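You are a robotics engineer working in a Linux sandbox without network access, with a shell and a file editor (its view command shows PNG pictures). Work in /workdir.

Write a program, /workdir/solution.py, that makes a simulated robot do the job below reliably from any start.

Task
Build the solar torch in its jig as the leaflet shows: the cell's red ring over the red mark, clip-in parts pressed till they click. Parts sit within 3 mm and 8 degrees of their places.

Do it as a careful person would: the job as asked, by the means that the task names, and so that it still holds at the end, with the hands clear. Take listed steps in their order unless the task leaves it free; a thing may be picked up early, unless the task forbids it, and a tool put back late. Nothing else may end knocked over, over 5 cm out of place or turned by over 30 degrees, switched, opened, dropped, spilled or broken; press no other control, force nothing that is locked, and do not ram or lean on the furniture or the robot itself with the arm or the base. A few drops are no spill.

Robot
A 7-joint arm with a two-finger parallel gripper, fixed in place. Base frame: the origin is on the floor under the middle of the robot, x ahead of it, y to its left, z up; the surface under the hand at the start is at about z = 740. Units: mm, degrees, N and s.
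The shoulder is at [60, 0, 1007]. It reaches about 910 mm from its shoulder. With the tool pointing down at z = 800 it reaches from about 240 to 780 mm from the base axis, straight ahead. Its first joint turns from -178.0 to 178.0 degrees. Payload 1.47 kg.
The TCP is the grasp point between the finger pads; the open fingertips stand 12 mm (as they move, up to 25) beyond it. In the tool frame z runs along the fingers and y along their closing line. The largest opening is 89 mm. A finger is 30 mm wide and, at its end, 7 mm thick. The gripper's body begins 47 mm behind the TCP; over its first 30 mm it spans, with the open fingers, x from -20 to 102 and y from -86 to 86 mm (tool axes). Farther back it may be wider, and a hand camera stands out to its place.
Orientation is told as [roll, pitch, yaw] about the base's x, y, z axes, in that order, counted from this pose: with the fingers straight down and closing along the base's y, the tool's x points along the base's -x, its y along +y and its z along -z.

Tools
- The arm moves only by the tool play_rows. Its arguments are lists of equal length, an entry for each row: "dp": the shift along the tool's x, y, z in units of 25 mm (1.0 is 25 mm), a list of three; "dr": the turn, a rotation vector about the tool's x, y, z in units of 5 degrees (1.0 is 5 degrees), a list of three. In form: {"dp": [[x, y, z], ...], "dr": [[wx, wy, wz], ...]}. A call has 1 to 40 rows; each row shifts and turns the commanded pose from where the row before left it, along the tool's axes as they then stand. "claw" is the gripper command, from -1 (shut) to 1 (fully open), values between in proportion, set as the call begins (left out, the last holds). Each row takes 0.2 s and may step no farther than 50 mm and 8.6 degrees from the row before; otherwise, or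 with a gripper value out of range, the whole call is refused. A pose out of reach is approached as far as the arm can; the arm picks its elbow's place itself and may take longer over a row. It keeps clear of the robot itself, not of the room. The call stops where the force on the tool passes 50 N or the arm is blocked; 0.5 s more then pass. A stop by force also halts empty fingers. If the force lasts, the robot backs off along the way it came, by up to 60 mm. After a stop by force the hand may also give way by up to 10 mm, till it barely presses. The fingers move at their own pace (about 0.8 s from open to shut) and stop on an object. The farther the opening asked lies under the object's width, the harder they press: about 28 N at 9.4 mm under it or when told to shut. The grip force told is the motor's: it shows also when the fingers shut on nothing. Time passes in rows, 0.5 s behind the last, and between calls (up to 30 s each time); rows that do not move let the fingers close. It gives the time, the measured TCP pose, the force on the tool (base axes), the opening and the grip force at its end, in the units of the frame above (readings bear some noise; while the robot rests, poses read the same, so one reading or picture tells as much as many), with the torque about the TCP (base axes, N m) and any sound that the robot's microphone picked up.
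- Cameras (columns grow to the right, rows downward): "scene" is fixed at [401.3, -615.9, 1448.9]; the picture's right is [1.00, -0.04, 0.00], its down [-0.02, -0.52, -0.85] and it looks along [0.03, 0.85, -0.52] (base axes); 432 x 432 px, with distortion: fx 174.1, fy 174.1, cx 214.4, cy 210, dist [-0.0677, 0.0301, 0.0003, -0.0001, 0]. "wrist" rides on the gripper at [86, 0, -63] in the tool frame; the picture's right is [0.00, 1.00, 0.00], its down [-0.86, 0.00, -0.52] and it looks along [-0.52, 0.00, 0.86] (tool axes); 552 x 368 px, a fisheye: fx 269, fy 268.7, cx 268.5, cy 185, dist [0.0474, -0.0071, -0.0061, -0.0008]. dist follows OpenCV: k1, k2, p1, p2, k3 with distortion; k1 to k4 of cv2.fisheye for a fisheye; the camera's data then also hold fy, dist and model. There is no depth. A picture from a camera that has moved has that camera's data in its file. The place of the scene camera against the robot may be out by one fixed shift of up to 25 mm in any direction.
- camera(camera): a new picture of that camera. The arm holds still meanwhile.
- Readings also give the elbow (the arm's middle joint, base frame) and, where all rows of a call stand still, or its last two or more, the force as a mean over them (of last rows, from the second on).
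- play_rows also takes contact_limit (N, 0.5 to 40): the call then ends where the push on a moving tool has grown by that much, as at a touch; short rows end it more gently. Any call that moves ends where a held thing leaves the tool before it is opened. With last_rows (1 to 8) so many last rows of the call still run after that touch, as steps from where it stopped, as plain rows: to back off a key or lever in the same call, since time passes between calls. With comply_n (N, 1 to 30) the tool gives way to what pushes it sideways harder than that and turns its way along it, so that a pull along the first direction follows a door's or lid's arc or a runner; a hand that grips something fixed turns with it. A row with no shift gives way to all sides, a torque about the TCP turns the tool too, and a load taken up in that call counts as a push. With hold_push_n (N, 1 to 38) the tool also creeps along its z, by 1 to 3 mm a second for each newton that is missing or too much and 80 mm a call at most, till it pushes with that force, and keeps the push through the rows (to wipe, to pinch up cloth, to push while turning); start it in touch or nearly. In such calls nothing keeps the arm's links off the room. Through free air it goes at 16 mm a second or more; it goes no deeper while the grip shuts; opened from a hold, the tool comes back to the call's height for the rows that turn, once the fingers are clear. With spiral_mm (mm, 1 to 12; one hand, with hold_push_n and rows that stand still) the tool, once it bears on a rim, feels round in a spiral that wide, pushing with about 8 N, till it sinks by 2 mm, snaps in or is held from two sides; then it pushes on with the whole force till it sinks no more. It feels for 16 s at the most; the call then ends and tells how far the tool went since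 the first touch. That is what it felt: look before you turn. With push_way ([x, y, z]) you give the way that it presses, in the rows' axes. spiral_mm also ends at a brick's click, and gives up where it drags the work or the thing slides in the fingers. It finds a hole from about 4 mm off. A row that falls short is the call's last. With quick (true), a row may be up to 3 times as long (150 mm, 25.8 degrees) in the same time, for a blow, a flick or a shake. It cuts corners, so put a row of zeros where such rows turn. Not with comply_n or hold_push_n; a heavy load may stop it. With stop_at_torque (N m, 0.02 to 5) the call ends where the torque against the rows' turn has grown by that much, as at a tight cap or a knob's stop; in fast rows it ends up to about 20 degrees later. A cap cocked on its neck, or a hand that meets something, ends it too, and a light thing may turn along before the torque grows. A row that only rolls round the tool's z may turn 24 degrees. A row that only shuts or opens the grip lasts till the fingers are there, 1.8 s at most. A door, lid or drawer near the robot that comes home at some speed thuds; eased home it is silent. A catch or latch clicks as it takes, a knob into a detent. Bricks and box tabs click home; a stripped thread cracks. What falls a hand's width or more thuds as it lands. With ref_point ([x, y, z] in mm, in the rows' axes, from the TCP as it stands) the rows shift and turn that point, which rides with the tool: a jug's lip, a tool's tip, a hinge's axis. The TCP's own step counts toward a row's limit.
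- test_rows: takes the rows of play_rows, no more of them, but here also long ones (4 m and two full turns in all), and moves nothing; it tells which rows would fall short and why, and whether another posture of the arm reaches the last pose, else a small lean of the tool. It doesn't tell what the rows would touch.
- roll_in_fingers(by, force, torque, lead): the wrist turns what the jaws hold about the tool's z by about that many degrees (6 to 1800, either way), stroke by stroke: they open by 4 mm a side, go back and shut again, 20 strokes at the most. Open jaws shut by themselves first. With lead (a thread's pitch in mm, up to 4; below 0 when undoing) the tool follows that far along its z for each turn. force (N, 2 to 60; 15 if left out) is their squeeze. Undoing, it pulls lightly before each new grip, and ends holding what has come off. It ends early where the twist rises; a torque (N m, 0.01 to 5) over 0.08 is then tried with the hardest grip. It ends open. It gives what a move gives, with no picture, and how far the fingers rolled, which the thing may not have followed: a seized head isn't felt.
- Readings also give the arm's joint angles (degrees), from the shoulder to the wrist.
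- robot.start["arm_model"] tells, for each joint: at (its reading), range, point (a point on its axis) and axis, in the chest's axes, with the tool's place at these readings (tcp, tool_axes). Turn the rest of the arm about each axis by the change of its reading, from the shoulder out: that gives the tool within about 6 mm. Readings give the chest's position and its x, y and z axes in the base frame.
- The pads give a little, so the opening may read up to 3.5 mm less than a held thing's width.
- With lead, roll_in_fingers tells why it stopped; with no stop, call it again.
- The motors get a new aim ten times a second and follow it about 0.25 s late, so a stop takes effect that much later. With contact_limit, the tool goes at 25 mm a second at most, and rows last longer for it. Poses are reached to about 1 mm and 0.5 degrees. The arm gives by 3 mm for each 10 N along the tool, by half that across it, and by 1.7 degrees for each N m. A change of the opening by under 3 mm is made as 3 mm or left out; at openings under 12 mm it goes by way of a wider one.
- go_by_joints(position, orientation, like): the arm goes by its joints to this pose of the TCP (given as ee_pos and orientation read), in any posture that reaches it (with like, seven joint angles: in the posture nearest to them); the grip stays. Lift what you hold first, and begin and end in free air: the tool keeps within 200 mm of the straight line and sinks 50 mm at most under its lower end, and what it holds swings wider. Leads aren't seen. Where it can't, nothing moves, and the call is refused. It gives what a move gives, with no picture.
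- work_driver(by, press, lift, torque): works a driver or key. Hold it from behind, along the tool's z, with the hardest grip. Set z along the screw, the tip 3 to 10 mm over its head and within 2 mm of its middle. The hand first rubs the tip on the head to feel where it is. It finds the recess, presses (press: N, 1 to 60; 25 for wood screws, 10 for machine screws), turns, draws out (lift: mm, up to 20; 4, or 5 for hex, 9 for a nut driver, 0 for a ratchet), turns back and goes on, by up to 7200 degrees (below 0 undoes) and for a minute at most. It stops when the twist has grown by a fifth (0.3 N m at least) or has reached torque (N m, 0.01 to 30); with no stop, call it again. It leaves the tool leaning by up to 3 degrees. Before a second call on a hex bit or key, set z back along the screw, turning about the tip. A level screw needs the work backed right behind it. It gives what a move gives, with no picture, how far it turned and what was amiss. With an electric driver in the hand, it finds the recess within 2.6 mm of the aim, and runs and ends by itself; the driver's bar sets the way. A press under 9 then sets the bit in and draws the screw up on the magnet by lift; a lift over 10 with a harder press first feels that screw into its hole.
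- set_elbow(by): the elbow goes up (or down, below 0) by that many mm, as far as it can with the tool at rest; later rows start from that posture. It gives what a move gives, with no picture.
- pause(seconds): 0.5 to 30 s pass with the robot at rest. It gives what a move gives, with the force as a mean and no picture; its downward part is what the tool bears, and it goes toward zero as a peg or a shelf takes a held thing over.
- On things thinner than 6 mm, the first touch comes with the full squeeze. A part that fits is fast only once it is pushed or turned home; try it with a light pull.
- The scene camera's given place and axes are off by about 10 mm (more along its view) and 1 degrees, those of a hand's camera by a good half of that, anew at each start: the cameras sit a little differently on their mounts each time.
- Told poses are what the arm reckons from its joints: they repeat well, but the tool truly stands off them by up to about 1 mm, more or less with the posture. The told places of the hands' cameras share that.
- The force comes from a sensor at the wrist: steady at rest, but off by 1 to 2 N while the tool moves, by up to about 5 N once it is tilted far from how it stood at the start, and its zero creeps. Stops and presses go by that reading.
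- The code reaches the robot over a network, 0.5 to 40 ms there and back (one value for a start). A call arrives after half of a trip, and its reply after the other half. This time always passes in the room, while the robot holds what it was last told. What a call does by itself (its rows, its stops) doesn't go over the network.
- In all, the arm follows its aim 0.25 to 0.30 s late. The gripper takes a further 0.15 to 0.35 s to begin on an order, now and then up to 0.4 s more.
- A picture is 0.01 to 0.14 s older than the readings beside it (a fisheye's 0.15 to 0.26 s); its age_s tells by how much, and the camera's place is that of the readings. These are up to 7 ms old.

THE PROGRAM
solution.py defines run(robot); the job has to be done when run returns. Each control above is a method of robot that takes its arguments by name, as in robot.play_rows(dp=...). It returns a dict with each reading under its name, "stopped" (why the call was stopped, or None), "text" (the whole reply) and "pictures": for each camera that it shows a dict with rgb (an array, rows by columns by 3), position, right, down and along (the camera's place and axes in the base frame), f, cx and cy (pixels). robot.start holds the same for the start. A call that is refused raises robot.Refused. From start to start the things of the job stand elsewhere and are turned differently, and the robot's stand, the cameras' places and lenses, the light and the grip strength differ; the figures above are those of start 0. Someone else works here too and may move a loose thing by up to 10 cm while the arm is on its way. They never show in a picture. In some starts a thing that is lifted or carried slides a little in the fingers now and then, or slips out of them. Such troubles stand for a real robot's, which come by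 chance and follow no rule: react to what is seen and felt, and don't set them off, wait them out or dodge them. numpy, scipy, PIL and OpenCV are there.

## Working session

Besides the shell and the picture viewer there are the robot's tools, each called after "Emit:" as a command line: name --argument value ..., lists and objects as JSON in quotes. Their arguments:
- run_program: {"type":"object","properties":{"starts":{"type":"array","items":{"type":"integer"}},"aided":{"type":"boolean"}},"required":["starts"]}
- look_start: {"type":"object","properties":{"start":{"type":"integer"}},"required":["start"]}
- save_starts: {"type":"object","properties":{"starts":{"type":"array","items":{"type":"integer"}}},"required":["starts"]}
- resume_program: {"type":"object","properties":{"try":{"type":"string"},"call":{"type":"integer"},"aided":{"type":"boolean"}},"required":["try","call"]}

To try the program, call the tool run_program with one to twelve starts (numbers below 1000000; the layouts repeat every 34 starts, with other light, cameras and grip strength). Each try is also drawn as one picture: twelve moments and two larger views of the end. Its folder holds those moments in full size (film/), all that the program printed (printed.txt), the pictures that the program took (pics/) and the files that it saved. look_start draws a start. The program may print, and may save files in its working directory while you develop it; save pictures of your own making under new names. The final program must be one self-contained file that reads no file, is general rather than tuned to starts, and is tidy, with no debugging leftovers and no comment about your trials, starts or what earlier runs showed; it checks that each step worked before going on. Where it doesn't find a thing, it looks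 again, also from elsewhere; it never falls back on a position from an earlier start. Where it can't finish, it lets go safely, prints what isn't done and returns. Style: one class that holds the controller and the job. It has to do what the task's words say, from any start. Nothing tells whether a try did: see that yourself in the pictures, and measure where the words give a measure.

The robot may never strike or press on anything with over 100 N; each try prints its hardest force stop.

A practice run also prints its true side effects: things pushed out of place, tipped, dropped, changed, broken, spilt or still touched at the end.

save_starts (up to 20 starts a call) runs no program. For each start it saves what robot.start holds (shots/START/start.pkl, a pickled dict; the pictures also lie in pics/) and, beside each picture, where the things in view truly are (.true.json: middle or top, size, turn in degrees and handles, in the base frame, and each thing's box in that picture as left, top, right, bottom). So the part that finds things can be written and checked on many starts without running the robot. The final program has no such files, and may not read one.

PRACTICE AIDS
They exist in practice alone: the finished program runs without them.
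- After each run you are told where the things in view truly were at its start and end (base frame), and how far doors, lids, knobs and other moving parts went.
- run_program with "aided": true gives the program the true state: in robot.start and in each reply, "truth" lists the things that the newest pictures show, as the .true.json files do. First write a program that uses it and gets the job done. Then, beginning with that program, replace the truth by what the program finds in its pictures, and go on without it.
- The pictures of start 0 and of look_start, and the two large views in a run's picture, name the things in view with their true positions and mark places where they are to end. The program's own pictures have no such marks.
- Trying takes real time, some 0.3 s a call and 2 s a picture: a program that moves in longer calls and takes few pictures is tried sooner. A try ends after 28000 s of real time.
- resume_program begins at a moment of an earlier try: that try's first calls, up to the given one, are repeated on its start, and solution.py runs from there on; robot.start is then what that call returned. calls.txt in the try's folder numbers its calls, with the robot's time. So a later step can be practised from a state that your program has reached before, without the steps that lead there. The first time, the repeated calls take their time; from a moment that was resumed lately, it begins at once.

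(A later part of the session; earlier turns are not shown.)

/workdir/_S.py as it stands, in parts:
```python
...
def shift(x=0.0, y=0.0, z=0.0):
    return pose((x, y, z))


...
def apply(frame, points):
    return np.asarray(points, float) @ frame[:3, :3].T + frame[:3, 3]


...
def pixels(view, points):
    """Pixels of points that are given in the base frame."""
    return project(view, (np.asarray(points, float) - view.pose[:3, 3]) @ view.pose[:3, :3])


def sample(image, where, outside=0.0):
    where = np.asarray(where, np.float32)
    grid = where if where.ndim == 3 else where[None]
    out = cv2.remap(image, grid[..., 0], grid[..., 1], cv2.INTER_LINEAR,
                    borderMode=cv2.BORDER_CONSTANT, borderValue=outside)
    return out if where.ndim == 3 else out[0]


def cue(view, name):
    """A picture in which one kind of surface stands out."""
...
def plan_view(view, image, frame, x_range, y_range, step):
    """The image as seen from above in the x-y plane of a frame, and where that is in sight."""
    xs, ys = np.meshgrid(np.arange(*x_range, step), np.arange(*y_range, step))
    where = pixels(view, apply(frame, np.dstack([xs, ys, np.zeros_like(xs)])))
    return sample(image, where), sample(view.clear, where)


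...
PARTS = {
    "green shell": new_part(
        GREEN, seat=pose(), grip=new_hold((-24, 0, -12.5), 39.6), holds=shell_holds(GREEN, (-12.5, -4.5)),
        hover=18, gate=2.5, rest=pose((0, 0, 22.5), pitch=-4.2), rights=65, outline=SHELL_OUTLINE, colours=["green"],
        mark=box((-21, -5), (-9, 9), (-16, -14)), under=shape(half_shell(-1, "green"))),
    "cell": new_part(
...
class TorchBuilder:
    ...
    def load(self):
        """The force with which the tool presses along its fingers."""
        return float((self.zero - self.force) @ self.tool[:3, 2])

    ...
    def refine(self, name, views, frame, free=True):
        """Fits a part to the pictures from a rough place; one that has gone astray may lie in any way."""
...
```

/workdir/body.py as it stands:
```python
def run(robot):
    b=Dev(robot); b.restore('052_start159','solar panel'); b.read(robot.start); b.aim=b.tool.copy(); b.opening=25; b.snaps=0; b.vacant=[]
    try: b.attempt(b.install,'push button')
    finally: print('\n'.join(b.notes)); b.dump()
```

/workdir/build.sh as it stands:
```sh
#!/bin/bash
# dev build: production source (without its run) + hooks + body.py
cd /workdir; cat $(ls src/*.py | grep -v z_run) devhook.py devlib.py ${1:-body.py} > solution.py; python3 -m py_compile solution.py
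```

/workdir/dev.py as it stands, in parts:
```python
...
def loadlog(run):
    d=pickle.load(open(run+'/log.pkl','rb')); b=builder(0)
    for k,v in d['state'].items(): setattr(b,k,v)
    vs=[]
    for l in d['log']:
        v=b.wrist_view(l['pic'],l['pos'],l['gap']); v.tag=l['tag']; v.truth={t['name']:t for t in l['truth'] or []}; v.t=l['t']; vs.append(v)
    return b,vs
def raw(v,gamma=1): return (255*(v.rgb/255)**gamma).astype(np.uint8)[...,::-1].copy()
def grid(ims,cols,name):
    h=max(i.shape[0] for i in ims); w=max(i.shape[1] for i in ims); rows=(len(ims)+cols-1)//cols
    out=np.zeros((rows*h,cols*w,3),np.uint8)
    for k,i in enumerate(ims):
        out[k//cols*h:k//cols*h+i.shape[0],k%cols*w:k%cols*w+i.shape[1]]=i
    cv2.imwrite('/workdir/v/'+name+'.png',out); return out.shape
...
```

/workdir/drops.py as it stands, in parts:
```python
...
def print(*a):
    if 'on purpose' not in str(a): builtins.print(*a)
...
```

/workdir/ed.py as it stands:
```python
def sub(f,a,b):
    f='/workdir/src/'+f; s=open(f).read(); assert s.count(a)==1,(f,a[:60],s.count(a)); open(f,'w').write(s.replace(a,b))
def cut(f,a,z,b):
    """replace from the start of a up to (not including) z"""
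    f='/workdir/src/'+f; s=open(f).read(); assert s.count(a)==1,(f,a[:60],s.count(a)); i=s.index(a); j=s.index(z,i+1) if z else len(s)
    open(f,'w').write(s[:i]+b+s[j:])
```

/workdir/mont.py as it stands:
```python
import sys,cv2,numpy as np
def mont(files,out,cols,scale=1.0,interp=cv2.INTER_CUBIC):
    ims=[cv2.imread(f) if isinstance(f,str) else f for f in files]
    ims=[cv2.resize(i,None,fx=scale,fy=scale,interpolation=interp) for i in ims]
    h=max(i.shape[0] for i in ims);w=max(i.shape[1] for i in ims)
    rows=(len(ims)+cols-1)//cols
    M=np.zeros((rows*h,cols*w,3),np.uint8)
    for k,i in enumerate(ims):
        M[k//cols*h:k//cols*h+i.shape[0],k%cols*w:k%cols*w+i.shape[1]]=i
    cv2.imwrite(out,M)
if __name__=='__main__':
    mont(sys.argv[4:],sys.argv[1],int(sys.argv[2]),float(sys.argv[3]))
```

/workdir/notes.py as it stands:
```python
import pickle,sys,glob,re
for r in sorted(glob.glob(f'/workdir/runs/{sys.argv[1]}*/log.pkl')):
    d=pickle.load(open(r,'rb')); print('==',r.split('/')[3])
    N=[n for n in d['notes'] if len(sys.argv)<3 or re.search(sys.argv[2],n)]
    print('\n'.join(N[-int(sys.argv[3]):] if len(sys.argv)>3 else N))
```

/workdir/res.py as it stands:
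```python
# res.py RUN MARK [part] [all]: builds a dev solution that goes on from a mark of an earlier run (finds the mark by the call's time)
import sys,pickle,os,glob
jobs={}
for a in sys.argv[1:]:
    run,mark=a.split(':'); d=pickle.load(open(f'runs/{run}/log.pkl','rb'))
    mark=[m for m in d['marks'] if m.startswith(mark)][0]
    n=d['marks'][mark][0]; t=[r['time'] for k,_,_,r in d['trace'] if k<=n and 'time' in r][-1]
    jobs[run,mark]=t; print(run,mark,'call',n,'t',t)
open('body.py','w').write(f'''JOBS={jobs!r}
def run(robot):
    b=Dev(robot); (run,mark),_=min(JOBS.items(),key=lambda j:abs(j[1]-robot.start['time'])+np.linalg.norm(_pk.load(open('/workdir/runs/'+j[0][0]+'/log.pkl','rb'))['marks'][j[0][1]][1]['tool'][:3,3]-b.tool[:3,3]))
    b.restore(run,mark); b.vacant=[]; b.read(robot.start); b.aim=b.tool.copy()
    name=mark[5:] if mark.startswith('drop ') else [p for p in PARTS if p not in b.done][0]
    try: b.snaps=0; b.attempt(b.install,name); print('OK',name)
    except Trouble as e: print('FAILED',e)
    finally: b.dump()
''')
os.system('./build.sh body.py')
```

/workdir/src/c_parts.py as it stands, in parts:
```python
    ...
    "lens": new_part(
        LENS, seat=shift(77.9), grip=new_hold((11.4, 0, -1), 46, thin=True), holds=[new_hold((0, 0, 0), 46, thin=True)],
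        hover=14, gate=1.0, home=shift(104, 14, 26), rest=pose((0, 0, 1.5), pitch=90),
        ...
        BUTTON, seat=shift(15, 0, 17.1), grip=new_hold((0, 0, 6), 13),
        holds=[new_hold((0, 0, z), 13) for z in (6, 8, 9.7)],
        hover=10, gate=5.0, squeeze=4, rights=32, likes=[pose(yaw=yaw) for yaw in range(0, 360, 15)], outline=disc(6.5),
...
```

```bash
cd /workdir && python3 notes.py 056 'lowered|grip lens' | grep -B1 -A4 "grip lens" | cut -c1-130 | grep -v "^--" | head -70; cat t28.py | head -30
```

```text
186 lowered 0 0 (-0.4 -0.1 3.7 y-0.0 p-0.2 r-0.1) -0.2 None
201 grip lens 2.5 0.2 True 46 58 (11.4 0.0 19.8 y180.0 p-0.0 r180.0) 0
217 lowered 0 0 (-0.1 0.5 3.9 y0.3 p0.1 r0.1) 0.0 None
256 lowered 0 0 (-0.3 -0.2 1.1 y-0.0 p-0.1 r0.2) 3.9 None
297 lowered 0 0 (-0.0 1.0 2.0 y0.1 p0.3 r0.1) 18.7 None
345 lowered 0 0 (0.0 0.0 -0.2 y0.2 p-0.1 r0.4) 20.4 None
144 lowered 0 0 (0.1 0.1 3.9 y-0.2 p-0.2 r0.2) 0.4 None
157 grip lens 2.5 0.2 True 46 58 (11.4 0.0 19.8 y180.0 p-0.0 r180.0) 0
177 lowered 0 0 (-0.5 0.2 3.6 y-0.0 p0.1 r0.0) 0.2 None
216 lowered 0 0 (0.1 -0.3 1.5 y-0.2 p0.2 r-0.1) 4.6 None
253 lowered 0 0 (0.3 0.2 1.5 y0.0 p-0.3 r-0.1) 19.1 None
292 lowered 0 0 (-0.1 0.8 0.6 y0.0 p0.1 r-0.3) 21.2 None
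256 lowered 0 0 (-0.3 0.2 3.3 y0.1 p0.3 r-0.2) -0.2 None
271 grip lens 2.5 0.2 True 46 58 (11.4 0.0 19.8 y180.0 p-0.0 r180.0) 0
291 lowered 0 0 (-0.2 -0.2 7.9 y0.1 p-0.1 r0.2) 4.5 None
299 lowered 1 0 (0.7 0.3 7.9 y-0.1 p0.2 r-0.1) 4.4 None
305 lowered -1 0 (-1.2 -0.3 3.2 y-0.1 p0.2 r0.0) -0.3 None
342 lowered 0 0 (-0.5 0.1 1.4 y0.1 p-0.0 r0.1) 4.0 None
171 lowered 0 0 (0.3 0.4 4.2 y-0.0 p0.1 r-0.1) 0.0 None
185 grip lens 2.5 0.2 True 46 58 (11.4 0.0 19.8 y-180.0 p-0.0 r180.0) 0
202 lowered 0 0 (-0.3 0.5 3.8 y-0.2 p0.0 r0.0) -0.0 None
239 lowered 0 0 (0.3 0.4 1.2 y0.2 p0.2 r-0.1) 4.1 None
280 lowered 0 0 (-0.3 0.5 1.8 y0.1 p-0.1 r0.0) 19.1 None
321 lowered 0 0 (-0.2 0.5 0.3 y-0.1 p0.1 r0.2) 20.9 None
173 lowered 0 0 (0.1 0.6 4.4 y-0.0 p0.2 r-0.2) 0.1 None
186 grip lens 2.5 0.2 True 46 58 (11.4 0.0 19.8 y180.0 p-0.0 r-179.9) 0
202 lowered 0 0 (-0.5 0.0 3.1 y0.3 p0.2 r0.1) 0.1 None
243 lowered 0 0 (0.2 1.1 1.3 y0.0 p-0.1 r0.1) 4.0 None
278 lowered 0 0 (0.0 0.5 1.9 y-0.2 p0.4 r-0.1) 19.1 None
322 lowered 0 0 (-0.6 0.4 0.4 y0.1 p0.0 r0.1) 21.3 None
184 lowered 0 0 (0.0 1.0 4.3 y-0.3 p0.1 r0.1) 0.2 None
199 grip lens 2.5 0.2 True 46 58 (11.4 0.0 19.8 y-180.0 p-0.0 r180.0) 0
217 lowered 0 0 (0.0 0.2 4.2 y0.2 p-0.2 r0.0) 0.1 None
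256 lowered 0 0 (-0.0 0.3 1.3 y0.3 p0.0 r0.1) 4.1 None
291 lowered 0 0 (0.1 0.4 2.1 y0.1 p-0.3 r0.1) 19.1 None
395 lowered 0 0 (0.1 0.4 1.8 y0.2 p-0.0 r0.3) 23.0 None
231 lowered 0 0 (-0.4 0.5 4.8 y-0.2 p-0.1 r0.1) 0.2 None
244 grip lens 2.5 0.2 True 46 58 (11.4 -0.0 19.8 y180.0 p-0.0 r180.0) 0
262 lowered 0 0 (0.1 0.0 4.0 y0.2 p-0.1 r0.0) 0.3 None
299 lowered 0 0 (-0.2 0.6 1.5 y0.2 p0.1 r-0.1) 4.1 None
342 lowered 0 0 (-0.3 0.4 2.2 y0.1 p0.1 r-0.1) 19.2 None
383 lowered 0 0 (-0.2 0.2 -0.3 y0.2 p-0.0 r0.1) 20.3 None
206 lowered 0 0 (-0.2 0.7 4.0 y-0.1 p-0.2 r0.1) -0.1 None
219 grip lens 2.5 0.2 True 46 58 (11.4 0.0 19.8 y180.0 p-0.0 r180.0) 0
235 lowered 0 0 (-0.3 0.2 8.1 y0.1 p0.1 r0.2) 4.3 None
242 lowered 1 0 (0.9 -0.1 8.0 y0.2 p-0.1 r-0.1) 4.2 None
247 lowered -1 0 (-1.2 -0.2 4.0 y-0.3 p-0.1 r-0.1) 0.2 None
282 lowered 0 0 (-0.0 0.1 1.4 y0.1 p0.1 r-0.2) 4.0 None
import re
from dev import *
rows=[]
for pre in ('049','050','051','052','054'):
  for r in sorted(glob.glob(f'runs/{pre}*/log.pkl')):
    d=pickle.load(open(r,'rb')); N=d['notes']; name=None
    if 'reflector' not in d['marks'] or 'lens' not in d['marks']: continue
    n0,st=d['marks']['reflector']; n1=d['marks']['lens'][0]; torch=st['torch']
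    for n in N:
        w=n.split()
        if not n0<int(w[0])<=n1: continue
        if w[1]=='grip': name=w[2]; g=n
        if w[1]=='lowered' and name=='lens':
            x,y,z=float(w[4][1:]),float(w[5]),float(w[6]); rows.append((x,y,float(w[10]),r[5:-8]))
rows.sort()
for lo in np.arange(-3,3.5,.4):
    R=[r for r in rows if lo<=r[0]<lo+.4]
    if R: print('%.1f'%lo,len(R),' '.join('%.1f'%r[2] for r in R))
```

```bash
cd /workdir && python3 t28.py; grep -n "seat=shift(7" src_bak_054/c_parts.py; python3 t19.py 056 2>&1 | tail -5; grep -n '"dark"\|"green"' src/*.py | cut -c1-140
```

```text
-1.8 1 4.1
-1.0 2 -0.2 4.2
-0.6 5 0.0 0.1 5.1 0.4 4.0
-0.2 18 2.3 4.7 0.3 0.2 -0.1 0.0 0.1 0.4 -0.0 0.1 -0.3 0.2 0.2 0.3 4.1 0.1 0.4 0.0
0.2 17 -0.1 -0.1 0.1 3.6 0.1 4.0 -0.0 0.2 4.0 0.0 0.1 0.0 -0.2 0.1 0.3 4.0 -0.1
0.6 4 0.3 0.1 -0.2 0.2
1.0 3 0.4 0.0 0.3
1.4 1 -0.2
1.8 1 0.0
153:        LENS, seat=shift(76.3), grip=new_hold((12.4, 0, -1), 46, thin=True), holds=[new_hold((0, 0, 0), 46, thin=True)],
8 runs
src/a_head.py:183:            "dark": lambda: -np.maximum(red, green),
src/a_head.py:186:            "green": lambda: green - (red + blue) / 2,
src/a_head.py:219:            "green": lambda: ramp(cool, 0.8, 0.62) * ramp(warm, 0.8, 0.65),
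src/c_parts.py:60:              [line(shell_wall(0.9), "green", "ridge"), patch((-19.3, -6.2), (-7.1, 7.1), -15, "red", spacing=1.0),
src/c_parts.py:63:YELLOW = shape(half_shell(1, "yellow"), [ring(15, 0, 17.51, 4, "dark"),
src/c_parts.py:135:        hover=18, gate=2.5, rest=pose((0, 0, 22.5), pitch=-4.2), rights=65, outline=SHELL_OUTLINE, colours=["green"],
src/c_parts.py:136:        mark=box((-21, -5), (-9, 9), (-16, -14)), under=shape(half_shell(-1, "green"))),
```

```bash
cd /workdir && cat > t40.py <<'EOF'
# leaflet montage + red mark check over layouts
from dev import *
import re
seen={}
for r in sorted(glob.glob('runs/05[1-6]_start*/log.pkl')+glob.glob('runs/049_start*/log.pkl')+glob.glob('runs/050_start*/log.pkl')):
    s=int(re.search(r'start(\d+)',r).group(1))%34
    seen[s]=os.path.dirname(r)
print(sorted(seen))
ims=[]
for s,run in sorted(seen.items()):
    b,vs=loadlog(run)
    d=pickle.load(open(run+'/log.pkl','rb'))
    v=[v for v in vs if 'measure_torch' in v.tag]
    if not v: print(s,'none'); continue
    v=v[0]; T=d['marks']['green shell'][1]['torch']
    red=[float(sample(cue(v,'red'),pixels(v,apply(T,[(x,0,-15)])))[0]) for x in (-12.5,-66)]
    print(s,np.round(red),end='; ')
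    ov=[v for v in vs if 'overview' in v.tag][1]
    ims.append(raw(ov)[0:130,130:410])
grid(ims[:16],4,'a')
EOF
python3 t40.py
```

```text
[0, 1, 2, 3, 4, 5, 6, 7, 8, 9, 10, 11, 12, 13, 14, 15, 16, 17, 18, 19, 20, 21, 22, 23, 24, 25, 26, 27, 28, 29, 30, 31, 32, 33]
0 none
1 none
2 none
3 none
4 none
5 none
6 none
7 none
8 none
9 none
10 none
11 none
12 none
13 none
14 none
15 none
16 none
17 none
18 none
19 none
20 none
21 none
22 none
23 none
24 none
25 none
26 none
27 none
28 none
29 none
30 none
31 none
32 none
33 noneTraceback (most recent call last):
  File "/workdir/t40.py", line 20, in <module>
    grid(ims[:16],4,'a')
    ~~~~^^^^^^^^^^^^^^^^
  File "/workdir/dev.py", line 47, in grid
    h=max(i.shape[0] for i in ims); w=max(i.shape[1] for i in ims); rows=(len(ims)+cols-1)//cols
ValueError: max() iterable argument is empty
```

```bash
cd /workdir && sed -i "s/v=\[v for v in vs if 'measure_torch' in v.tag\]/n=d['marks']['green shell'][0]; v=[v for v,l in zip(vs,d['log']) if l['n']<=n][-1:]/" t40.py && python3 t40.py; grep -n "LENS = " -A1 src_bak_054/c_parts.py; grep -n 'lens' src_bak_054/c_parts.py
```

```text
[0, 1, 2, 3, 4, 5, 6, 7, 8, 9, 10, 11, 12, 13, 14, 15, 16, 17, 18, 19, 20, 21, 22, 23, 24, 25, 26, 27, 28, 29, 30, 31, 32, 33]
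0 [-13. -58.]; 1 [-26. -46.]; 2 [-34. -54.]; 3 [-17. -58.]; 4 [-21. -54.]; 5 [-33. -56.]; 6 [-30. -60.]; 7 [-12. -57.]; 8 [-21. -59.]; 9 [-15. -56.]; 10 [-33. -57.]; 11 [-20. -62.]; 12 [-32. -53.]; 13 [ -6. -50.]; 14 [-28. -48.]; 15 [-26. -46.]; 16 [-34. -60.]; 17 [-28. -59.]; 18 [-13. -50.]; 19 [-39. -56.]; 20 [-18. -51.]; 21 [-24. -49.]; 22 [-22. -50.]; 23 [-16. -51.]; 24 [-21. -60.]; 25 [-19. -58.]; 26 [-18. -59.]; 27 [-20. -56.]; 28 [  0. -49.]; 29 [ -4. -54.]; 30 [-32. -58.]; 31 [ -9. -50.]; 32 [-14. -58.]; 33 [ 12. -45.]; 71:LENS = shape([turned([(-1.5, 23), (1.5, 23)])])
72-BUTTON = shape([solid(turned([(0, 5), (4, 6.5), (9.3, 6.5), (10, 5.8)], sides=20).corners[:, ::-1], "red", False)])
152:    "lens": new_part(
180:SPINNING = ("cell", "reflector", "lens")                      # these are alike all round their x
181:ROUND = ("reflector", "lens", "push button")
```

View /workdir/v/a.png

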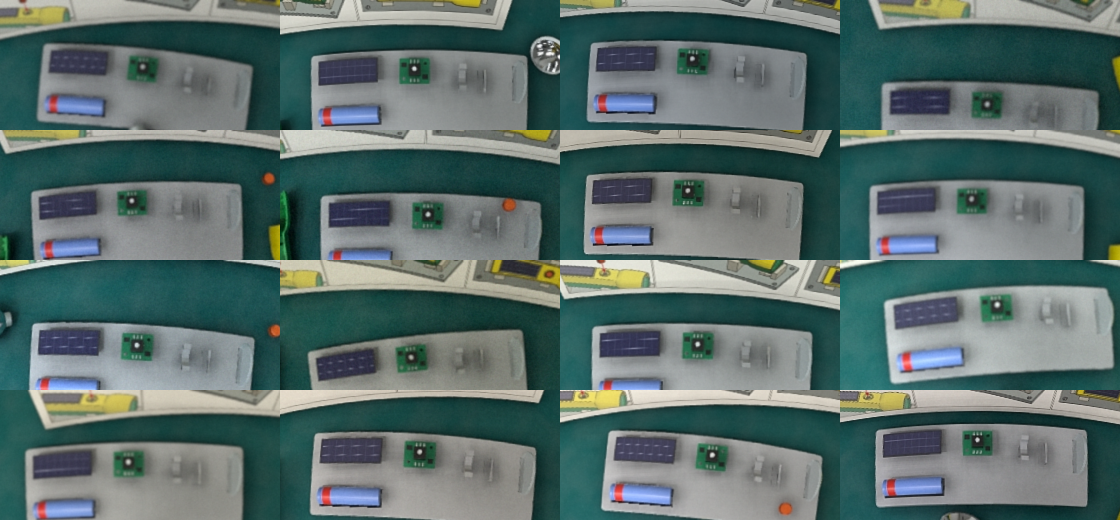

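```bash
cd /workdir && cat > t40.py <<'EOF'
from dev import *
import re
seen={}
for r in sorted(glob.glob('runs/05[1-6]_start*/log.pkl')+glob.glob('runs/049_start*/log.pkl')+glob.glob('runs/050_start*/log.pkl')):
    s=int(re.search(r'start(\d+)',r).group(1))%34
    seen[s]=os.path.dirname(r)
ims=[]
for s,run in sorted(seen.items()):
    b,vs=loadlog(run)
    d=pickle.load(open(run+'/log.pkl','rb'))
    n=d['marks']['green shell'][0]; v=[v for v,l in zip(vs,d['log']) if l['n']<=n][-1]; T=d['marks']['green shell'][1]['torch']
    v.pose=v.tool@b.mount
    im,_=plan_view(v,v.rgb,T@shift(z=-15),(-90,30),(-22,22),0.5)
    ims.append((255*(im/255)**0.7).astype(np.uint8)[...,::-1])
grid(ims,5,'a')
EOF
python3 t40.py
```

```text
(no output)
```

View /workdir/v/a.png

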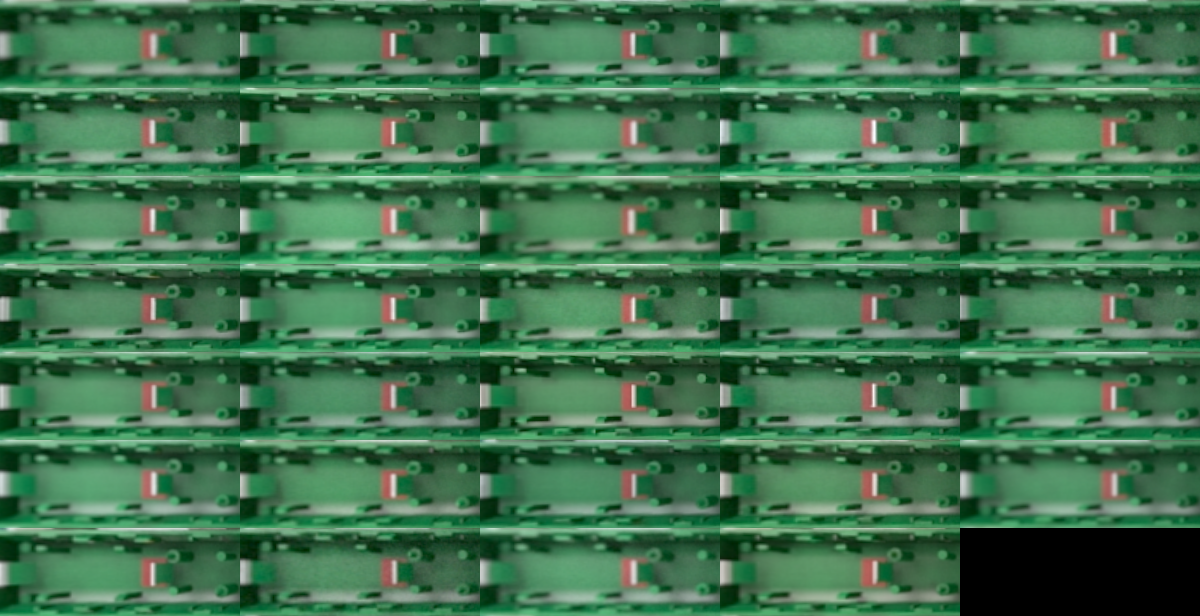

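```bash
cd /workdir && sed -i 's/seat=shift(77.9)/seat=shift(77.7)/' src/c_parts.py && python3 res.py "055_start173:drop push" "055_start176:drop solar" "055_start179:drop solar" "055_start185:drop switch" "055_start176:drop lens" "055_start179:drop push" "055_start185:drop solar" "055_start185:drop lens" "055_start173:drop reflector"
```

```text
055_start173 drop push button call 1166 t 2911.0
055_start176 drop solar panel call 920 t 1826.2Traceback (most recent call last):
  File "/workdir/res.py", line 6, in <module>
    mark=[m for m in d['marks'] if m.startswith(mark)][0]
         ~~~~~~~~~~~~~~~~~~~~~~~~~~~~~~~~~~~~~~~~~~~~~^^^
IndexError: list index out of range
```

```bash
cd /workdir && for s in 173 176 179 185; do python3 - <<EOF
import pickle
d=pickle.load(open('runs/055_start$s/log.pkl','rb'))
print($s,[(m,v[0]) for m,v in d['marks'].items() if m.startswith('drop')])
print('   ',[n[:70] for n in d['notes'] if 'GIVEUP' in n])
EOF
done; grep -n "marks\[" devhook.py; cat devlib.py | head -30
```

```text
173 [('drop green shell', 135), ('drop cell', 236), ('drop switch board', 346), ('drop reflector', 411), ('drop lens', 584), ('drop yellow shell', 715), ('drop solar panel', 906), ('drop push button', 1166)]
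    ['569 GIVEUP reflector a step failed again and again', '700 GIVEUP lens a step failed again and again', '1337 GIVEUP push button a step failed again and again']
176 [('drop green shell', 73), ('drop cell', 128), ('drop switch board', 199), ('drop reflector', 262), ('drop lens', 329), ('drop yellow shell', 848), ('drop solar panel', 920), ('drop push button', 1061)]
    ['830 GIVEUP lens a step failed again and again', '1044 GIVEUP solar panel a step failed again and again']
179 [('drop green shell', 94), ('drop cell', 192), ('drop switch board', 259), ('drop reflector', 330), ('drop lens', 395), ('drop yellow shell', 700), ('drop push button', 890)]
    ['871 GIVEUP solar panel the solar panel was not found', '1034 GIVEUP push button a step failed again and again']
185 [('drop green shell', 49), ('drop cell', 156), ('drop switch board', 301), ('drop reflector', 518), ('drop lens', 766), ('drop yellow shell', 969), ('drop solar panel', 1064), ('drop push button', 1211)]
    ['495 GIVEUP switch board the fingers have no room at the switch board', '954 GIVEUP lens the fingers have no room at the lens', '1192 GIVEUP solar panel a step failed again and again']
27:        self.marks[name]=(self.robot.n,self.state()); print('MARK',name,self.robot.n,'t',self.reply['time'])
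38:        self.marks[a[0] if a and isinstance(a[0],str) else step.__name__]=(self.robot.n,self.state()); return r
```

```bash
cd /workdir && python3 res.py "055_start173:drop push" "055_start176:drop solar" "055_start185:drop switch" "055_start176:drop lens" "055_start179:drop push" "055_start185:drop solar" "055_start185:drop lens" "055_start173:drop reflector"; ls runs/055_start173; grep -n "2911.0\|2911 " runs/055_start173/calls.txt | head -3
```

```text
055_start173 drop push button call 1166 t 2911.0
055_start176 drop solar panel call 920 t 1826.2
055_start185 drop switch board call 301 t 735.2
055_start176 drop lens call 329 t 706.0
055_start179 drop push button call 890 t 1951.2
055_start185 drop solar panel call 1064 t 2001.8
055_start185 drop lens call 766 t 1532.0
055_start173 drop reflector call 411 t 957.3
calls.txt
film
film.png
log.pkl
pics
printed.txt
solution.py
1166:1166 2911.0 s play_rows
```

Emit:
resume_program --try "055_start173" --call 1166 --aided true

```text
start 173: the program ran to its end; ended at 4060 s after 501 calls; force stops 0; side effects: none; picture: runs/057_start173/film.png
truly, at the start (base frame, mm): green torch shell middle [384.0, -478.0, 751.0], turned -86.0 degrees; switch board middle [169.0, -634.0, 769.0], turned 178.0 degrees; reflector cup middle [194.0, -448.0, 753.0], turned 4.0 degrees; torch lens middle [60.0, -622.0, 766.0], turned 178.0 degrees; torch cell middle [240.0, -591.0, 758.0], turned -2.0 degrees; yellow torch shell middle [-30.0, -625.0, 753.0], turned -75.0 degrees; narrow solar panel middle [238.0, -638.0, 764.0], turned 178.0 degrees; push button middle [109.0, -542.0, 753.0], turned -78.0 degrees; mirror disc middle [486.0, -472.0, 748.0], turned -180.0 degrees; lantern globe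 middle [568.0, -472.0, 777.0], turned 180.0 degrees
truly, at the end (base frame, mm): green torch shell middle [178.0, -507.0, 768.0], turned 180.0 degrees; reflector cup middle [201.0, -426.0, 753.0], turned 39.0 degrees; torch lens middle [102.0, -506.0, 780.0], turned 179.0 degrees; yellow torch shell middle [178.0, -507.0, 793.0], turned 180.0 degrees; narrow solar panel middle [215.0, -507.0, 799.0], turned -180.0 degrees; push button middle [128.0, -396.0, 745.0], turned -134.0 degrees; torch parts holder middle [164.0, -614.0, 759.0], turned 179.0 degrees; blue terminal block middle [-129.0, -502.0, 755.0], turned 180.0 degrees; relay middle [-130.0, -557.0, 761.0], turned 180.0 degrees; capacitor middle [-130.0, -612.0, 765.0], turned -180.0 degrees; grey terminal block middle [-179.0, -557.0, 755.0], turned 180.0 degrees; component holder middle [-180.0, -557.0, 746.0], turned -180.0 degrees; green terminal block middle [-230.0, -502.0, 755.0], turned 0.0 degrees; capacitor middle [-180.0, -612.0, 765.0], turned 0.0 degrees; relay middle [-230.0, -557.0, 761.0], turned 0.0 degrees; mirror disc middle [486.0, -472.0, 748.0], turned -180.0 degrees
Trying again: the fingers did not get hold of the push button.
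Trying again: the fingers did not get hold of the push button.
Trying again: the fingers did not get hold of the push button.
Trying again: a pose is out of reach.
Trying again: the push button is not home.
Trying again: the push button is not home.
Trying again: the fingers did not get hold of the push button.
FAILED the push button could not be turned for the torch
```

```bash
cd /workdir && python3 notes.py 057 | cut -c1-150 | tail -90
```

```text
== 057_start173
1173 looked push button 0.92 (32.8 -52.1 1.0 y179.9 p-0.1 r0.1)
1179 looked push button 0.96 (32.2 -52.3 0.7 y180.0 p-1.6 r0.4)
1185 looked push button 0.96 (32.0 -53.8 1.5 y179.5 p-6.1 r13.5)
1189 grip push button 2.0 21.7 False 13 25 (-11.6 0.0 28.3 y-0.0 p-15.0 r-180.0) 6
1193 last look (0.1 -0.5 0.1 y0.0 p-0.0 r0.0) 0.88
1198 !! Miss the fingers did not get hold of the push button
1206 looked push button 0.98 (29.2 -52.8 1.6 y178.3 p-11.3 r7.4)
1212 looked push button 0.96 (29.2 -53.0 1.6 y178.2 p-11.4 r8.4)
1220 grip push button 1.7 22.9 False 13 25 (-16.5 0.0 28.7 y-180.0 p15.0 r180.0) 6
1224 last look (0.2 0.6 -0.1 y0.0 p-0.0 r0.0) 0.89
1229 !! Miss the fingers did not get hold of the push button
1237 looked push button 0.97 (28.4 -51.7 1.7 y178.2 p-11.1 r9.8)
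1243 looked push button 0.94 (28.2 -52.1 1.5 y-177.2 p-12.6 r11.4)
1259 grip push button 2.0 37.2 False 13 25 (-16.5 0.0 28.7 y0.0 p-15.0 r-180.0) 9
1263 last look (-0.4 -0.4 0.2 y0.0 p-0.0 r0.0) 0.81
1272 !! Miss the fingers did not get hold of the push button
1280 looked push button 0.97 (26.5 -51.1 1.8 y-172.3 p-13.8 r11.2)
1286 looked push button 0.95 (28.1 -49.8 0.5 y-175.1 p-0.6 r0.7)
1293 grip push button 2.0 29.1 False 13 19 (-14.1 0.0 30.5 y0.0 p-60.0 r180.0) 60
1297 last look (0.3 -0.5 0.0 y-0.0 p-0.0 r0.0) 0.98
1303 aside (60.0 -112.0 3.0 y-180.0 p-0.0 r0.0) 60
1314 !! Miss a pose is out of reach
1320 looked push button 0.96 (60.5 -112.1 1.4 y179.7 p0.3 r0.2)
1320 grip push button 2.5 0.1 True 13 25 (-0.0 0.0 28.6 y0.0 p-0.0 r180.0) 0
1324 last look (-0.3 -1.1 0.0 y0.0 p0.0 r-0.0) 1.0
1336 held push button 0.8 0.0 0.8
1342 lowered 0 0 (-0.1 -0.1 0.6 y0.1 p0.1 r0.2) 21.2 None
1357 top push button -0.1 0.1 0
1358 !! Miss the push button is not home
1365 looked push button 1.0 (13.9 0.9 56.6 y0.1 p-0.6 r-0.6)
1380 top push button 0.1 0.2 0
1381 !! Miss the push button is not home
1388 looked push button 0.99 (14.0 1.0 56.8 y0.2 p0.1 r0.4)
1394 looked push button 0.99 (14.0 1.2 56.8 y0.1 p-0.7 r1.5)
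1410 grip push button 1.0 151.2 False 13 19 (-11.0 0.0 -16.6 y180.0 p-0.0 r-0.0) 2
1414 last look (-0.1 0.8 -0.0 y-0.0 p-0.0 r-0.0) 1.0
1422 !! Miss the fingers did not get hold of the push button
1430 looked push button 1.0 (14.8 0.5 56.8 y-0.0 p-0.5 r0.2)
1436 looked push button 0.98 (14.3 0.3 67.8 y-0.1 p-4.7 r-179.5)
1455 grip push button 1.4 155.2 False 13 25 (4.8 -0.0 -18.7 y180.0 p-15.0 r-0.0) 10
1459 last look (0.1 -0.3 0.0 y-0.0 p0.0 r-0.0) 0.98
1465 aside (60.0 -112.0 25.5 y0.0 p59.8 r180.0) 45
1479 looked push button 0.95 (49.2 -112.1 0.9 y179.9 p0.2 r0.4)
1505 grip push button 2.5 149.3 False 13 25 (-11.0 0.0 -16.6 y180.0 p-0.0 r0.0) 0
1509 last look (-1.0 0.1 0.0 y0.0 p-0.0 r0.0) 1.0
1516 aside (60.0 -112.0 13.2 y0.0 p60.2 r180.0) 60
1529 looked push button 0.97 (47.4 -111.3 0.6 y179.9 p-0.6 r0.5)
1556 grip push button 2.5 149.4 False 13 25 (-11.0 0.0 -16.6 y180.0 p-0.0 r0.0) 0
1560 last look (-0.4 -0.1 0.0 y0.0 p0.0 r0.0) 0.94
1571 aside (60.0 -112.0 23.0 y-180.0 p-30.0 r180.0) 30
1585 looked push button 0.95 (53.8 -111.6 0.7 y179.9 p-1.1 r0.7)
1609 grip push button 2.5 149.3 False 13 25 (-11.0 0.0 -16.6 y180.0 p-0.0 r0.0) 0
1613 last look (-0.4 0.2 0.0 y-0.0 p0.0 r-0.0) 0.93
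1623 aside (60.0 -112.0 23.5 y-180.0 p-30.1 r180.0) 30
1636 looked push button 0.97 (54.9 -110.8 11.7 y179.5 p-21.4 r-172.9)
1649 grip push button 2.0 144.0 False 13 25 (-16.5 0.0 -13.0 y180.0 p-15.0 r-0.0) 8
1653 last look (0.3 0.2 0.1 y0.0 p0.0 r-0.0) 0.97
1661 aside (60.0 -112.0 11.6 y0.0 p75.1 r180.0) 60
1667 !! Trouble the push button could not be turned for the torch
```

```bash
cd /workdir && PYTHONPATH=. python3 - <<'EOF'
from ed import *
sub('src/c_parts.py',"for z in (6, 8, 9.7)]","for z in (6, 8, 9.7, 4, 2, 0.3)]")
EOF
python3 res.py "055_start173:drop push" "055_start176:drop solar" "055_start185:drop switch" "055_start176:drop lens" "055_start179:drop push" "055_start185:drop solar" "055_start185:drop lens" "055_start173:drop reflector" >/dev/null; grep -n "0.3)\]" src/c_parts.py
```

```text
Traceback (most recent call last):
  File "<stdin>", line 2, in <module>
  File "/workdir/ed.py", line 2, in sub
    f='/workdir/src/'+f; s=open(f).read(); assert s.count(a)==1,(f,a[:60],s.count(a)); open(f,'w').write(s.replace(a,b))
                           ~~~~^^^
FileNotFoundError: [Errno 2] No such file or directory: '/workdir/src/src/c_parts.py'
```

```bash
cd /workdir && PYTHONPATH=. python3 - <<'EOF'
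from ed import *
sub('c_parts.py',"for z in (6, 8, 9.7)]","for z in (6, 8, 9.7, 4, 2, 0.3)]")
EOF
python3 res.py "055_start173:drop push" "055_start176:drop solar" "055_start185:drop switch" "055_start176:drop lens" "055_start179:drop push" "055_start185:drop solar" "055_start185:drop lens" "055_start173:drop reflector" >/dev/null; grep -n "0.3)\]" src/c_parts.py
```

```text
173:        holds=[new_hold((0, 0, z), 13) for z in (6, 8, 9.7, 4, 2, 0.3)],
```

Emit:
resume_program --try "055_start173" --call 1166 --aided true

```text
start 173: the program ran to its end; ended at 3740 s after 455 calls; force stops 0; side effects: none; picture: runs/058_start173/film.png
truly, at the start (base frame, mm): green torch shell middle [384.0, -478.0, 751.0], turned -86.0 degrees; switch board middle [169.0, -634.0, 769.0], turned 178.0 degrees; reflector cup middle [194.0, -448.0, 753.0], turned 4.0 degrees; torch lens middle [60.0, -622.0, 766.0], turned 178.0 degrees; torch cell middle [240.0, -591.0, 758.0], turned -2.0 degrees; yellow torch shell middle [-30.0, -625.0, 753.0], turned -75.0 degrees; narrow solar panel middle [238.0, -638.0, 764.0], turned 178.0 degrees; push button middle [109.0, -542.0, 753.0], turned -78.0 degrees; mirror disc middle [486.0, -472.0, 748.0], turned -180.0 degrees; lantern globe middle [568.0, -472.0, 777.0], turned 180.0 degrees
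truly, at the end (base frame, mm): green torch shell middle [178.0, -508.0, 768.0], turned 180.0 degrees; reflector cup middle [201.0, -426.0, 753.0], turned 39.0 degrees; yellow torch shell middle [178.0, -508.0, 793.0], turned -180.0 degrees; narrow solar panel middle [215.0, -508.0, 799.0], turned -179.0 degrees; push button middle [163.0, -508.0, 802.0], turned 75.0 degrees; torch parts holder middle [164.0, -614.0, 759.0], turned 179.0 degrees; torch leaflet middle [80.0, -824.0, 873.0], turned 180.0 degrees; blue terminal block middle [-129.0, -502.0, 755.0], turned 180.0 degrees; relay middle [-130.0, -557.0, 761.0], turned 180.0 degrees; mirror disc middle [486.0, -472.0, 748.0], turned -180.0 degrees; capacitor middle [-130.0, -612.0, 765.0], turned -180.0 degrees; light bar middle [504.0, -567.0, 769.0], turned -180.0 degrees; thumb bolt middle [501.0, -673.0, 814.0], turned -180.0 degrees; grey terminal block middle [-179.0, -557.0, 755.0], turned 180.0 degrees; component holder middle [-180.0, -557.0, 746.0], turned -180.0 degrees; light bar middle [546.0, -567.0, 769.0], turned -180.0 degrees
Trying again: the push button is not home.
Trying again: the push button is not home.
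Trying again: the push button is not home.
Trying again: the push button is not home.
Trying again: the push button is no longer where it was.
solution.py:1832: RuntimeWarning: invalid value encountered in arcsin
  def sh(f): return '(%.1f %.1f %.1f y%.1f p%.1f r%.1f)'%(*f[:3,3],heading(f),-np.degrees(np.arcsin(f[2,0])),np.degrees(np.arctan2(f[2,1],f[2,2])))
OK push button
```

```bash
cd /workdir && python3 notes.py 058 | cut -c1-150 | grep -v "last look" | tail -90
```

```text
== 058_start173
1173 looked push button 0.95 (32.5 -52.6 1.1 y174.9 p-2.0 r3.3)
1179 looked push button 0.95 (32.5 -52.7 0.8 y175.0 p-1.9 r3.5)
1185 looked push button 0.93 (32.7 -52.5 0.8 y169.9 p-0.1 r2.3)
1185 grip push button 2.0 21.1 False 13 25 (-11.0 0.0 28.6 y0.0 p-0.0 r180.0) 0
1197 aside (60.0 -112.0 3.0 y-180.0 p0.0 r0.0) 0
1211 looked push button 0.94 (59.8 -112.9 0.7 y179.9 p0.0 r-0.3)
1211 grip push button 2.5 0.1 True 13 25 (0.0 -0.0 28.6 y0.0 p-0.0 r-180.0) 0
1224 held push button 1.3 0.0 0.8
1231 lowered 0 0 (0.3 0.0 1.3 y0.4 p-0.3 r0.0) 21.3 None
1246 top push button -0.1 0.2 0
1247 !! Miss the push button is not home
1254 looked push button 1.0 (13.8 1.1 56.6 y0.1 p0.1 r0.4)
1268 top push button -0.1 0.2 0
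1269 !! Miss the push button is not home
1276 looked push button 0.99 (13.9 0.1 56.8 y0.3 p-1.3 r-4.3)
1282 looked push button 0.99 (13.7 0.5 56.8 y0.1 p-0.6 r0.0)
1333 grip push button 2.5 142.7 False 13 25 (-14.1 0.0 -18.8 y180.0 p-60.0 r0.0) 60
1345 aside (60.0 -112.0 22.3 y-180.0 p75.0 r0.0) 45
1360 looked push button 0.96 (44.0 -115.4 0.8 y179.8 p-1.2 r1.0)
1360 grip push button 2.0 0.0 True 13 25 (0.0 0.0 28.6 y-0.0 p-0.0 r180.0) 0
1375 held push button -0.3 0.0 0.8
1378 lowered 0 0 (0.5 0.2 0.0 y-0.3 p-0.3 r0.2) 21.0 None
1393 top push button -0.1 0.2 0
1394 !! Miss the push button is not home
1401 looked push button 1.0 (14.0 0.8 56.8 y-4.8 p-0.0 r1.0)
1413 top push button -0.2 0.4 0
1414 !! Miss the push button is not home
1421 looked push button 0.99 (14.3 0.9 67.6 y-4.8 p-0.7 r175.5)
1429 looked push button 0.99 (14.0 0.6 56.8 y-62.1 p0.6 r-2.1)
1462 grip push button 2.5 142.9 False 13 25 (-14.1 0.0 -18.8 y180.0 p-60.0 r-0.0) 62
1466 !! Miss the push button is no longer where it was
1473 looked push button 0.99 (14.2 0.4 67.8 y-61.6 p-1.1 r179.8)
1479 looked push button 0.99 (14.1 0.6 67.8 y-61.5 p-0.6 r179.8)
1518 grip push button 2.5 142.7 False 13 25 (-14.1 0.0 -18.8 y180.0 p-60.0 r0.0) 60
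1529 aside (60.0 -112.0 22.6 y-180.0 p74.7 r0.0) 45
1543 looked push button 1.0 (50.0 -112.2 5.9 y74.7 p72.0 r76.0)
1562 grip push button 2.0 45.8 False 13 25 (-22.6 0.0 -3.0 y163.7 pnan r170.9) 5
1574 aside (60.0 -112.0 20.3 y-180.0 p29.9 r0.0) 60
1590 looked push button 0.99 (62.3 -111.8 0.1 y179.9 p-0.4 r6.6)
1590 grip push button 2.5 0.0 True 13 25 (0.0 0.0 28.6 y-0.0 p-0.0 r180.0) 0
1603 held push button 0.5 0.0 0.8
1606 lowered 0 0 (-0.3 -0.0 0.4 y0.4 p0.2 r0.1) 20.6 None
1617 top push button 1.1 0.0 1
1621 torch (-1.0 1.2 40.0 y0.0 p-0.0 r0.0) 0.5
1621 seated push button (0.8 -0.3 -0.2 y0.0 p0.1 r0.0) 0.85
```

Emit:
resume_program --try "055_start176" --call 329 --aided true

```text
start 176: the program ran to its end; ended at 995 s after 132 calls; force stops 0; side effects: none; picture: runs/059_start176/film.png
truly, at the start (base frame, mm): green torch shell middle [487.0, 147.0, 751.0], turned -14.0 degrees; switch board middle [724.0, -14.0, 769.0], turned -93.0 degrees; reflector cup middle [610.0, -41.0, 753.0], turned 56.0 degrees; torch lens middle [711.0, -123.0, 766.0], turned -93.0 degrees; torch cell middle [682.0, 58.0, 758.0], turned 87.0 degrees; yellow torch shell middle [396.0, -161.0, 753.0], turned -174.0 degrees; narrow solar panel middle [729.0, 55.0, 764.0], turned -93.0 degrees; push button middle [641.0, -189.0, 745.0], turned 87.0 degrees; lantern globe middle [522.0, 368.0, 777.0], turned -90.0 degrees; lamp core middle [522.0, 443.0, 759.0], turned -82.0 degrees; mirror disc middle [522.0, 286.0, 748.0], turned -90.0 degrees; light bar middle [617.0, 347.0, 769.0], turned -90.0 degrees; light bar middle [617.0, 389.0, 769.0], turned -90.0 degrees; light bar middle [617.0, 305.0, 769.0], turned -90.0 degrees; light bar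 middle [617.0, 431.0, 769.0], turned -90.0 degrees; light bar holder middle [617.0, 368.0, 749.0], turned -90.0 degrees
truly, at the end (base frame, mm): green torch shell middle [557.0, -22.0, 768.0], turned -89.0 degrees; switch board middle [558.0, -36.0, 786.0], turned -89.0 degrees; reflector cup middle [558.0, -80.0, 780.0], turned -89.0 degrees; torch lens middle [559.0, -98.0, 780.0], turned -89.0 degrees; torch cell middle [557.0, 18.0, 774.0], turned -88.0 degrees; yellow torch shell middle [396.0, -161.0, 753.0], turned -174.0 degrees; narrow solar panel middle [729.0, 55.0, 764.0], turned -93.0 degrees; push button middle [641.0, -189.0, 745.0], turned 87.0 degrees; torch parts holder middle [704.0, -19.0, 759.0], turned -93.0 degrees; blue terminal block middle [552.0, -329.0, 755.0], turned -90.0 degrees; torch leaflet middle [884.0, 42.0, 873.0], turned -92.0 degrees; relay middle [607.0, -329.0, 761.0], turned -90.0 degrees; mirror disc middle [522.0, 286.0, 748.0], turned -90.0 degrees; capacitor middle [662.0, -329.0, 765.0], turned -90.0 degrees; light bar middle [617.0, 305.0, 769.0], turned -90.0 degrees; thumb bolt middle [723.0, 302.0, 814.0], turned -90.0 degrees
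Trying again: the lens is not home.
OK lens
```

Emit:
resume_program --try "055_start185" --call 301 --aided true

```text
start 185: the program ran to its end; ended at 1004 s after 129 calls; force stops 0; side effects: none; picture: runs/060_start185/film.png
truly, at the start (base frame, mm): green torch shell middle [148.0, -450.0, 751.0], turned -54.0 degrees; switch board middle [27.0, -694.0, 769.0], turned -179.0 degrees; reflector cup middle [45.0, -596.0, 753.0], turned -104.0 degrees; torch lens middle [-82.0, -687.0, 766.0], turned -179.0 degrees; torch cell middle [96.0, -648.0, 758.0], turned 1.0 degrees; yellow torch shell middle [-171.0, -626.0, 753.0], turned -112.0 degrees; narrow solar panel middle [97.0, -695.0, 764.0], turned -179.0 degrees; blue terminal block middle [-279.0, -502.0, 755.0], turned 180.0 degrees; yellow fuse middle [-329.0, -502.0, 755.0], turned 180.0 degrees; green terminal block middle [-380.0, -502.0, 755.0], turned 0.0 degrees; relay middle [-280.0, -557.0, 761.0], turned 180.0 degrees; grey terminal block middle [-329.0, -557.0, 755.0], turned 180.0 degrees; component holder middle [-330.0, -557.0, 746.0], turned -180.0 degrees; relay middle [-380.0, -557.0, 761.0], turned 0.0 degrees; capacitor middle [-280.0, -612.0, 765.0], turned -180.0 degrees; capacitor middle [-330.0, -612.0, 765.0], turned 0.0 degrees
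truly, at the end (base frame, mm): green torch shell middle [27.0, -507.0, 768.0], turned 180.0 degrees; switch board middle [13.0, -507.0, 786.0], turned 0.0 degrees; reflector cup middle [34.0, -399.0, 753.0], turned 177.0 degrees; torch lens middle [-82.0, -687.0, 766.0], turned -179.0 degrees; torch cell middle [67.0, -507.0, 774.0], turned 180.0 degrees; yellow torch shell middle [-171.0, -626.0, 753.0], turned -112.0 degrees; narrow solar panel middle [97.0, -695.0, 764.0], turned -179.0 degrees; push button middle [152.0, -584.0, 745.0], turned 75.0 degrees; torch parts holder middle [21.0, -674.0, 759.0], turned -179.0 degrees; torch leaflet middle [-4.0, -834.0, 873.0], turned -180.0 degrees; mirror disc middle [336.0, -472.0, 748.0], turned -180.0 degrees; capacitor middle [-280.0, -612.0, 765.0], turned -180.0 degrees; light bar middle [354.0, -567.0, 769.0], turned -180.0 degrees; thumb bolt middle [351.0, -673.0, 814.0], turned -180.0 degrees; component holder middle [-330.0, -557.0, 746.0], turned -180.0 degrees; capacitor middle [-330.0, -612.0, 765.0], turned 0.0 degrees
OK switch board
```

Emit:
resume_program --try "055_start176" --call 920 --aided true

```text
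start 176: the program ran to its end; ended at 2004 s after 81 calls; force stops 0; side effects: none; picture: runs/061_start176/film.png
truly, at the start (base frame, mm): green torch shell middle [487.0, 147.0, 751.0], turned -14.0 degrees; switch board middle [724.0, -14.0, 769.0], turned -93.0 degrees; reflector cup middle [610.0, -41.0, 753.0], turned 56.0 degrees; torch lens middle [711.0, -123.0, 766.0], turned -93.0 degrees; torch cell middle [682.0, 58.0, 758.0], turned 87.0 degrees; yellow torch shell middle [396.0, -161.0, 753.0], turned -174.0 degrees; narrow solar panel middle [729.0, 55.0, 764.0], turned -93.0 degrees; push button middle [641.0, -189.0, 745.0], turned 87.0 degrees; lantern globe middle [522.0, 368.0, 777.0], turned -90.0 degrees; lamp core middle [522.0, 443.0, 759.0], turned -82.0 degrees; mirror disc middle [522.0, 286.0, 748.0], turned -90.0 degrees; light bar middle [617.0, 347.0, 769.0], turned -90.0 degrees; light bar middle [617.0, 389.0, 769.0], turned -90.0 degrees; light bar middle [617.0, 305.0, 769.0], turned -90.0 degrees; light bar middle [617.0, 431.0, 769.0], turned -90.0 degrees; light bar holder middle [617.0, 368.0, 749.0], turned -90.0 degrees
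truly, at the end (base frame, mm): green torch shell middle [557.0, -22.0, 768.0], turned -90.0 degrees; reflector cup middle [557.0, -79.0, 780.0], turned -90.0 degrees; torch lens middle [557.0, -98.0, 780.0], turned -89.0 degrees; yellow torch shell middle [557.0, -22.0, 793.0], turned -89.0 degrees; narrow solar panel middle [557.0, 15.0, 799.0], turned -89.0 degrees; push button middle [641.0, -189.0, 745.0], turned 87.0 degrees; torch parts holder middle [704.0, -19.0, 759.0], turned -93.0 degrees; blue terminal block middle [552.0, -329.0, 755.0], turned -90.0 degrees; torch leaflet middle [884.0, 43.0, 873.0], turned -92.0 degrees; mirror disc middle [522.0, 286.0, 748.0], turned -90.0 degrees; relay middle [607.0, -329.0, 761.0], turned -90.0 degrees; capacitor middle [662.0, -329.0, 765.0], turned -90.0 degrees; light bar middle [617.0, 305.0, 769.0], turned -90.0 degrees; thumb bolt middle [723.0, 302.0, 814.0], turned -90.0 degrees; yellow fuse middle [552.0, -379.0, 755.0], turned -90.0 degrees; grey terminal block middle [607.0, -379.0, 755.0], turned -90.0 degrees
OK solar panel
```

```bash
cd /workdir && cat > t41.py <<'EOF'
from dev import *
import re
ims=[]
for run in sorted(glob.glob('runs/056_start*'))+['runs/060_start185']:
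    b,vs=loadlog(run)
    d=pickle.load(open(run+'/log.pkl','rb'))
    n=d['marks']['switch board'][0]; v=[v for v,l in zip(vs,d['log']) if l['n']<=n][-1]; T=d['marks']['switch board'][1]['torch']
    v.pose=v.tool@b.mount
    im,_=plan_view(v,v.rgb,T@shift(15.3,0,0.4),(-20,20),(-18,18),0.2)
    ims.append((255*(im/255)**0.7).astype(np.uint8)[...,::-1])
    if '056' in run:
        n=d['marks']['cell'][0]; v=[v for v,l in zip(vs,d['log']) if l['n']>n][0]; v.pose=v.tool@b.mount
        F=b.refine('switch board',[v],b.where['holder']@PARTS['switch board'].home).frame
        im,_=plan_view(v,v.rgb,F@shift(0,0,1.6),(-20,20),(-18,18),0.2)
        ims.append((255*(im/255)**0.7).astype(np.uint8)[...,::-1])
grid(ims,6,'a')
EOF
python3 t41.py
```

```text
(no output)
```

View /workdir/v/a.png

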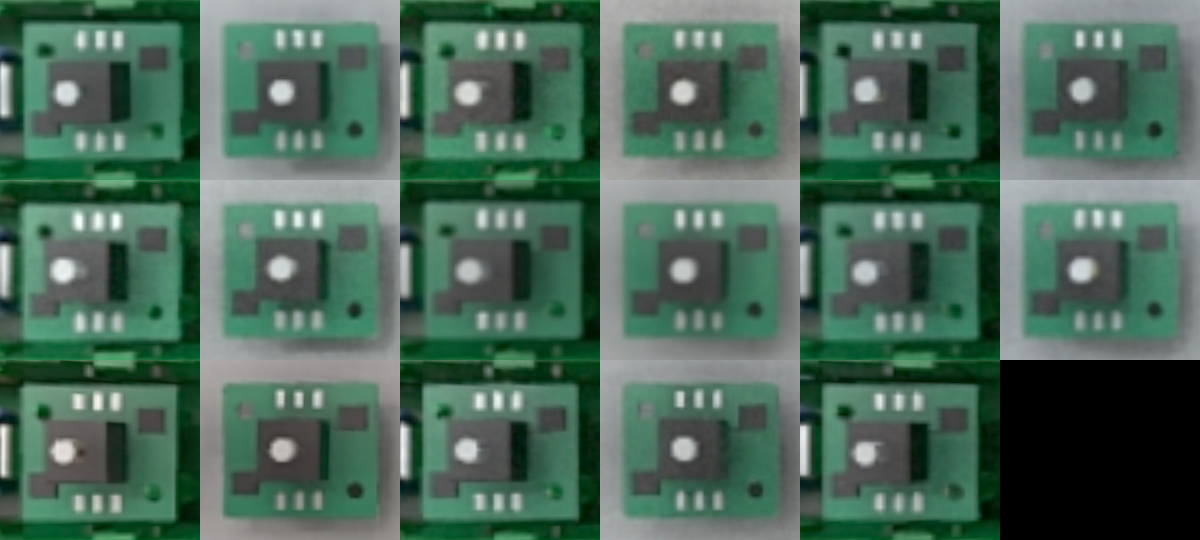

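```bash
cd /workdir && sed -i 's/^SEED=5/SEED=6/' drops.py && ./build.sh drops.py
```

```text
(no output)
```

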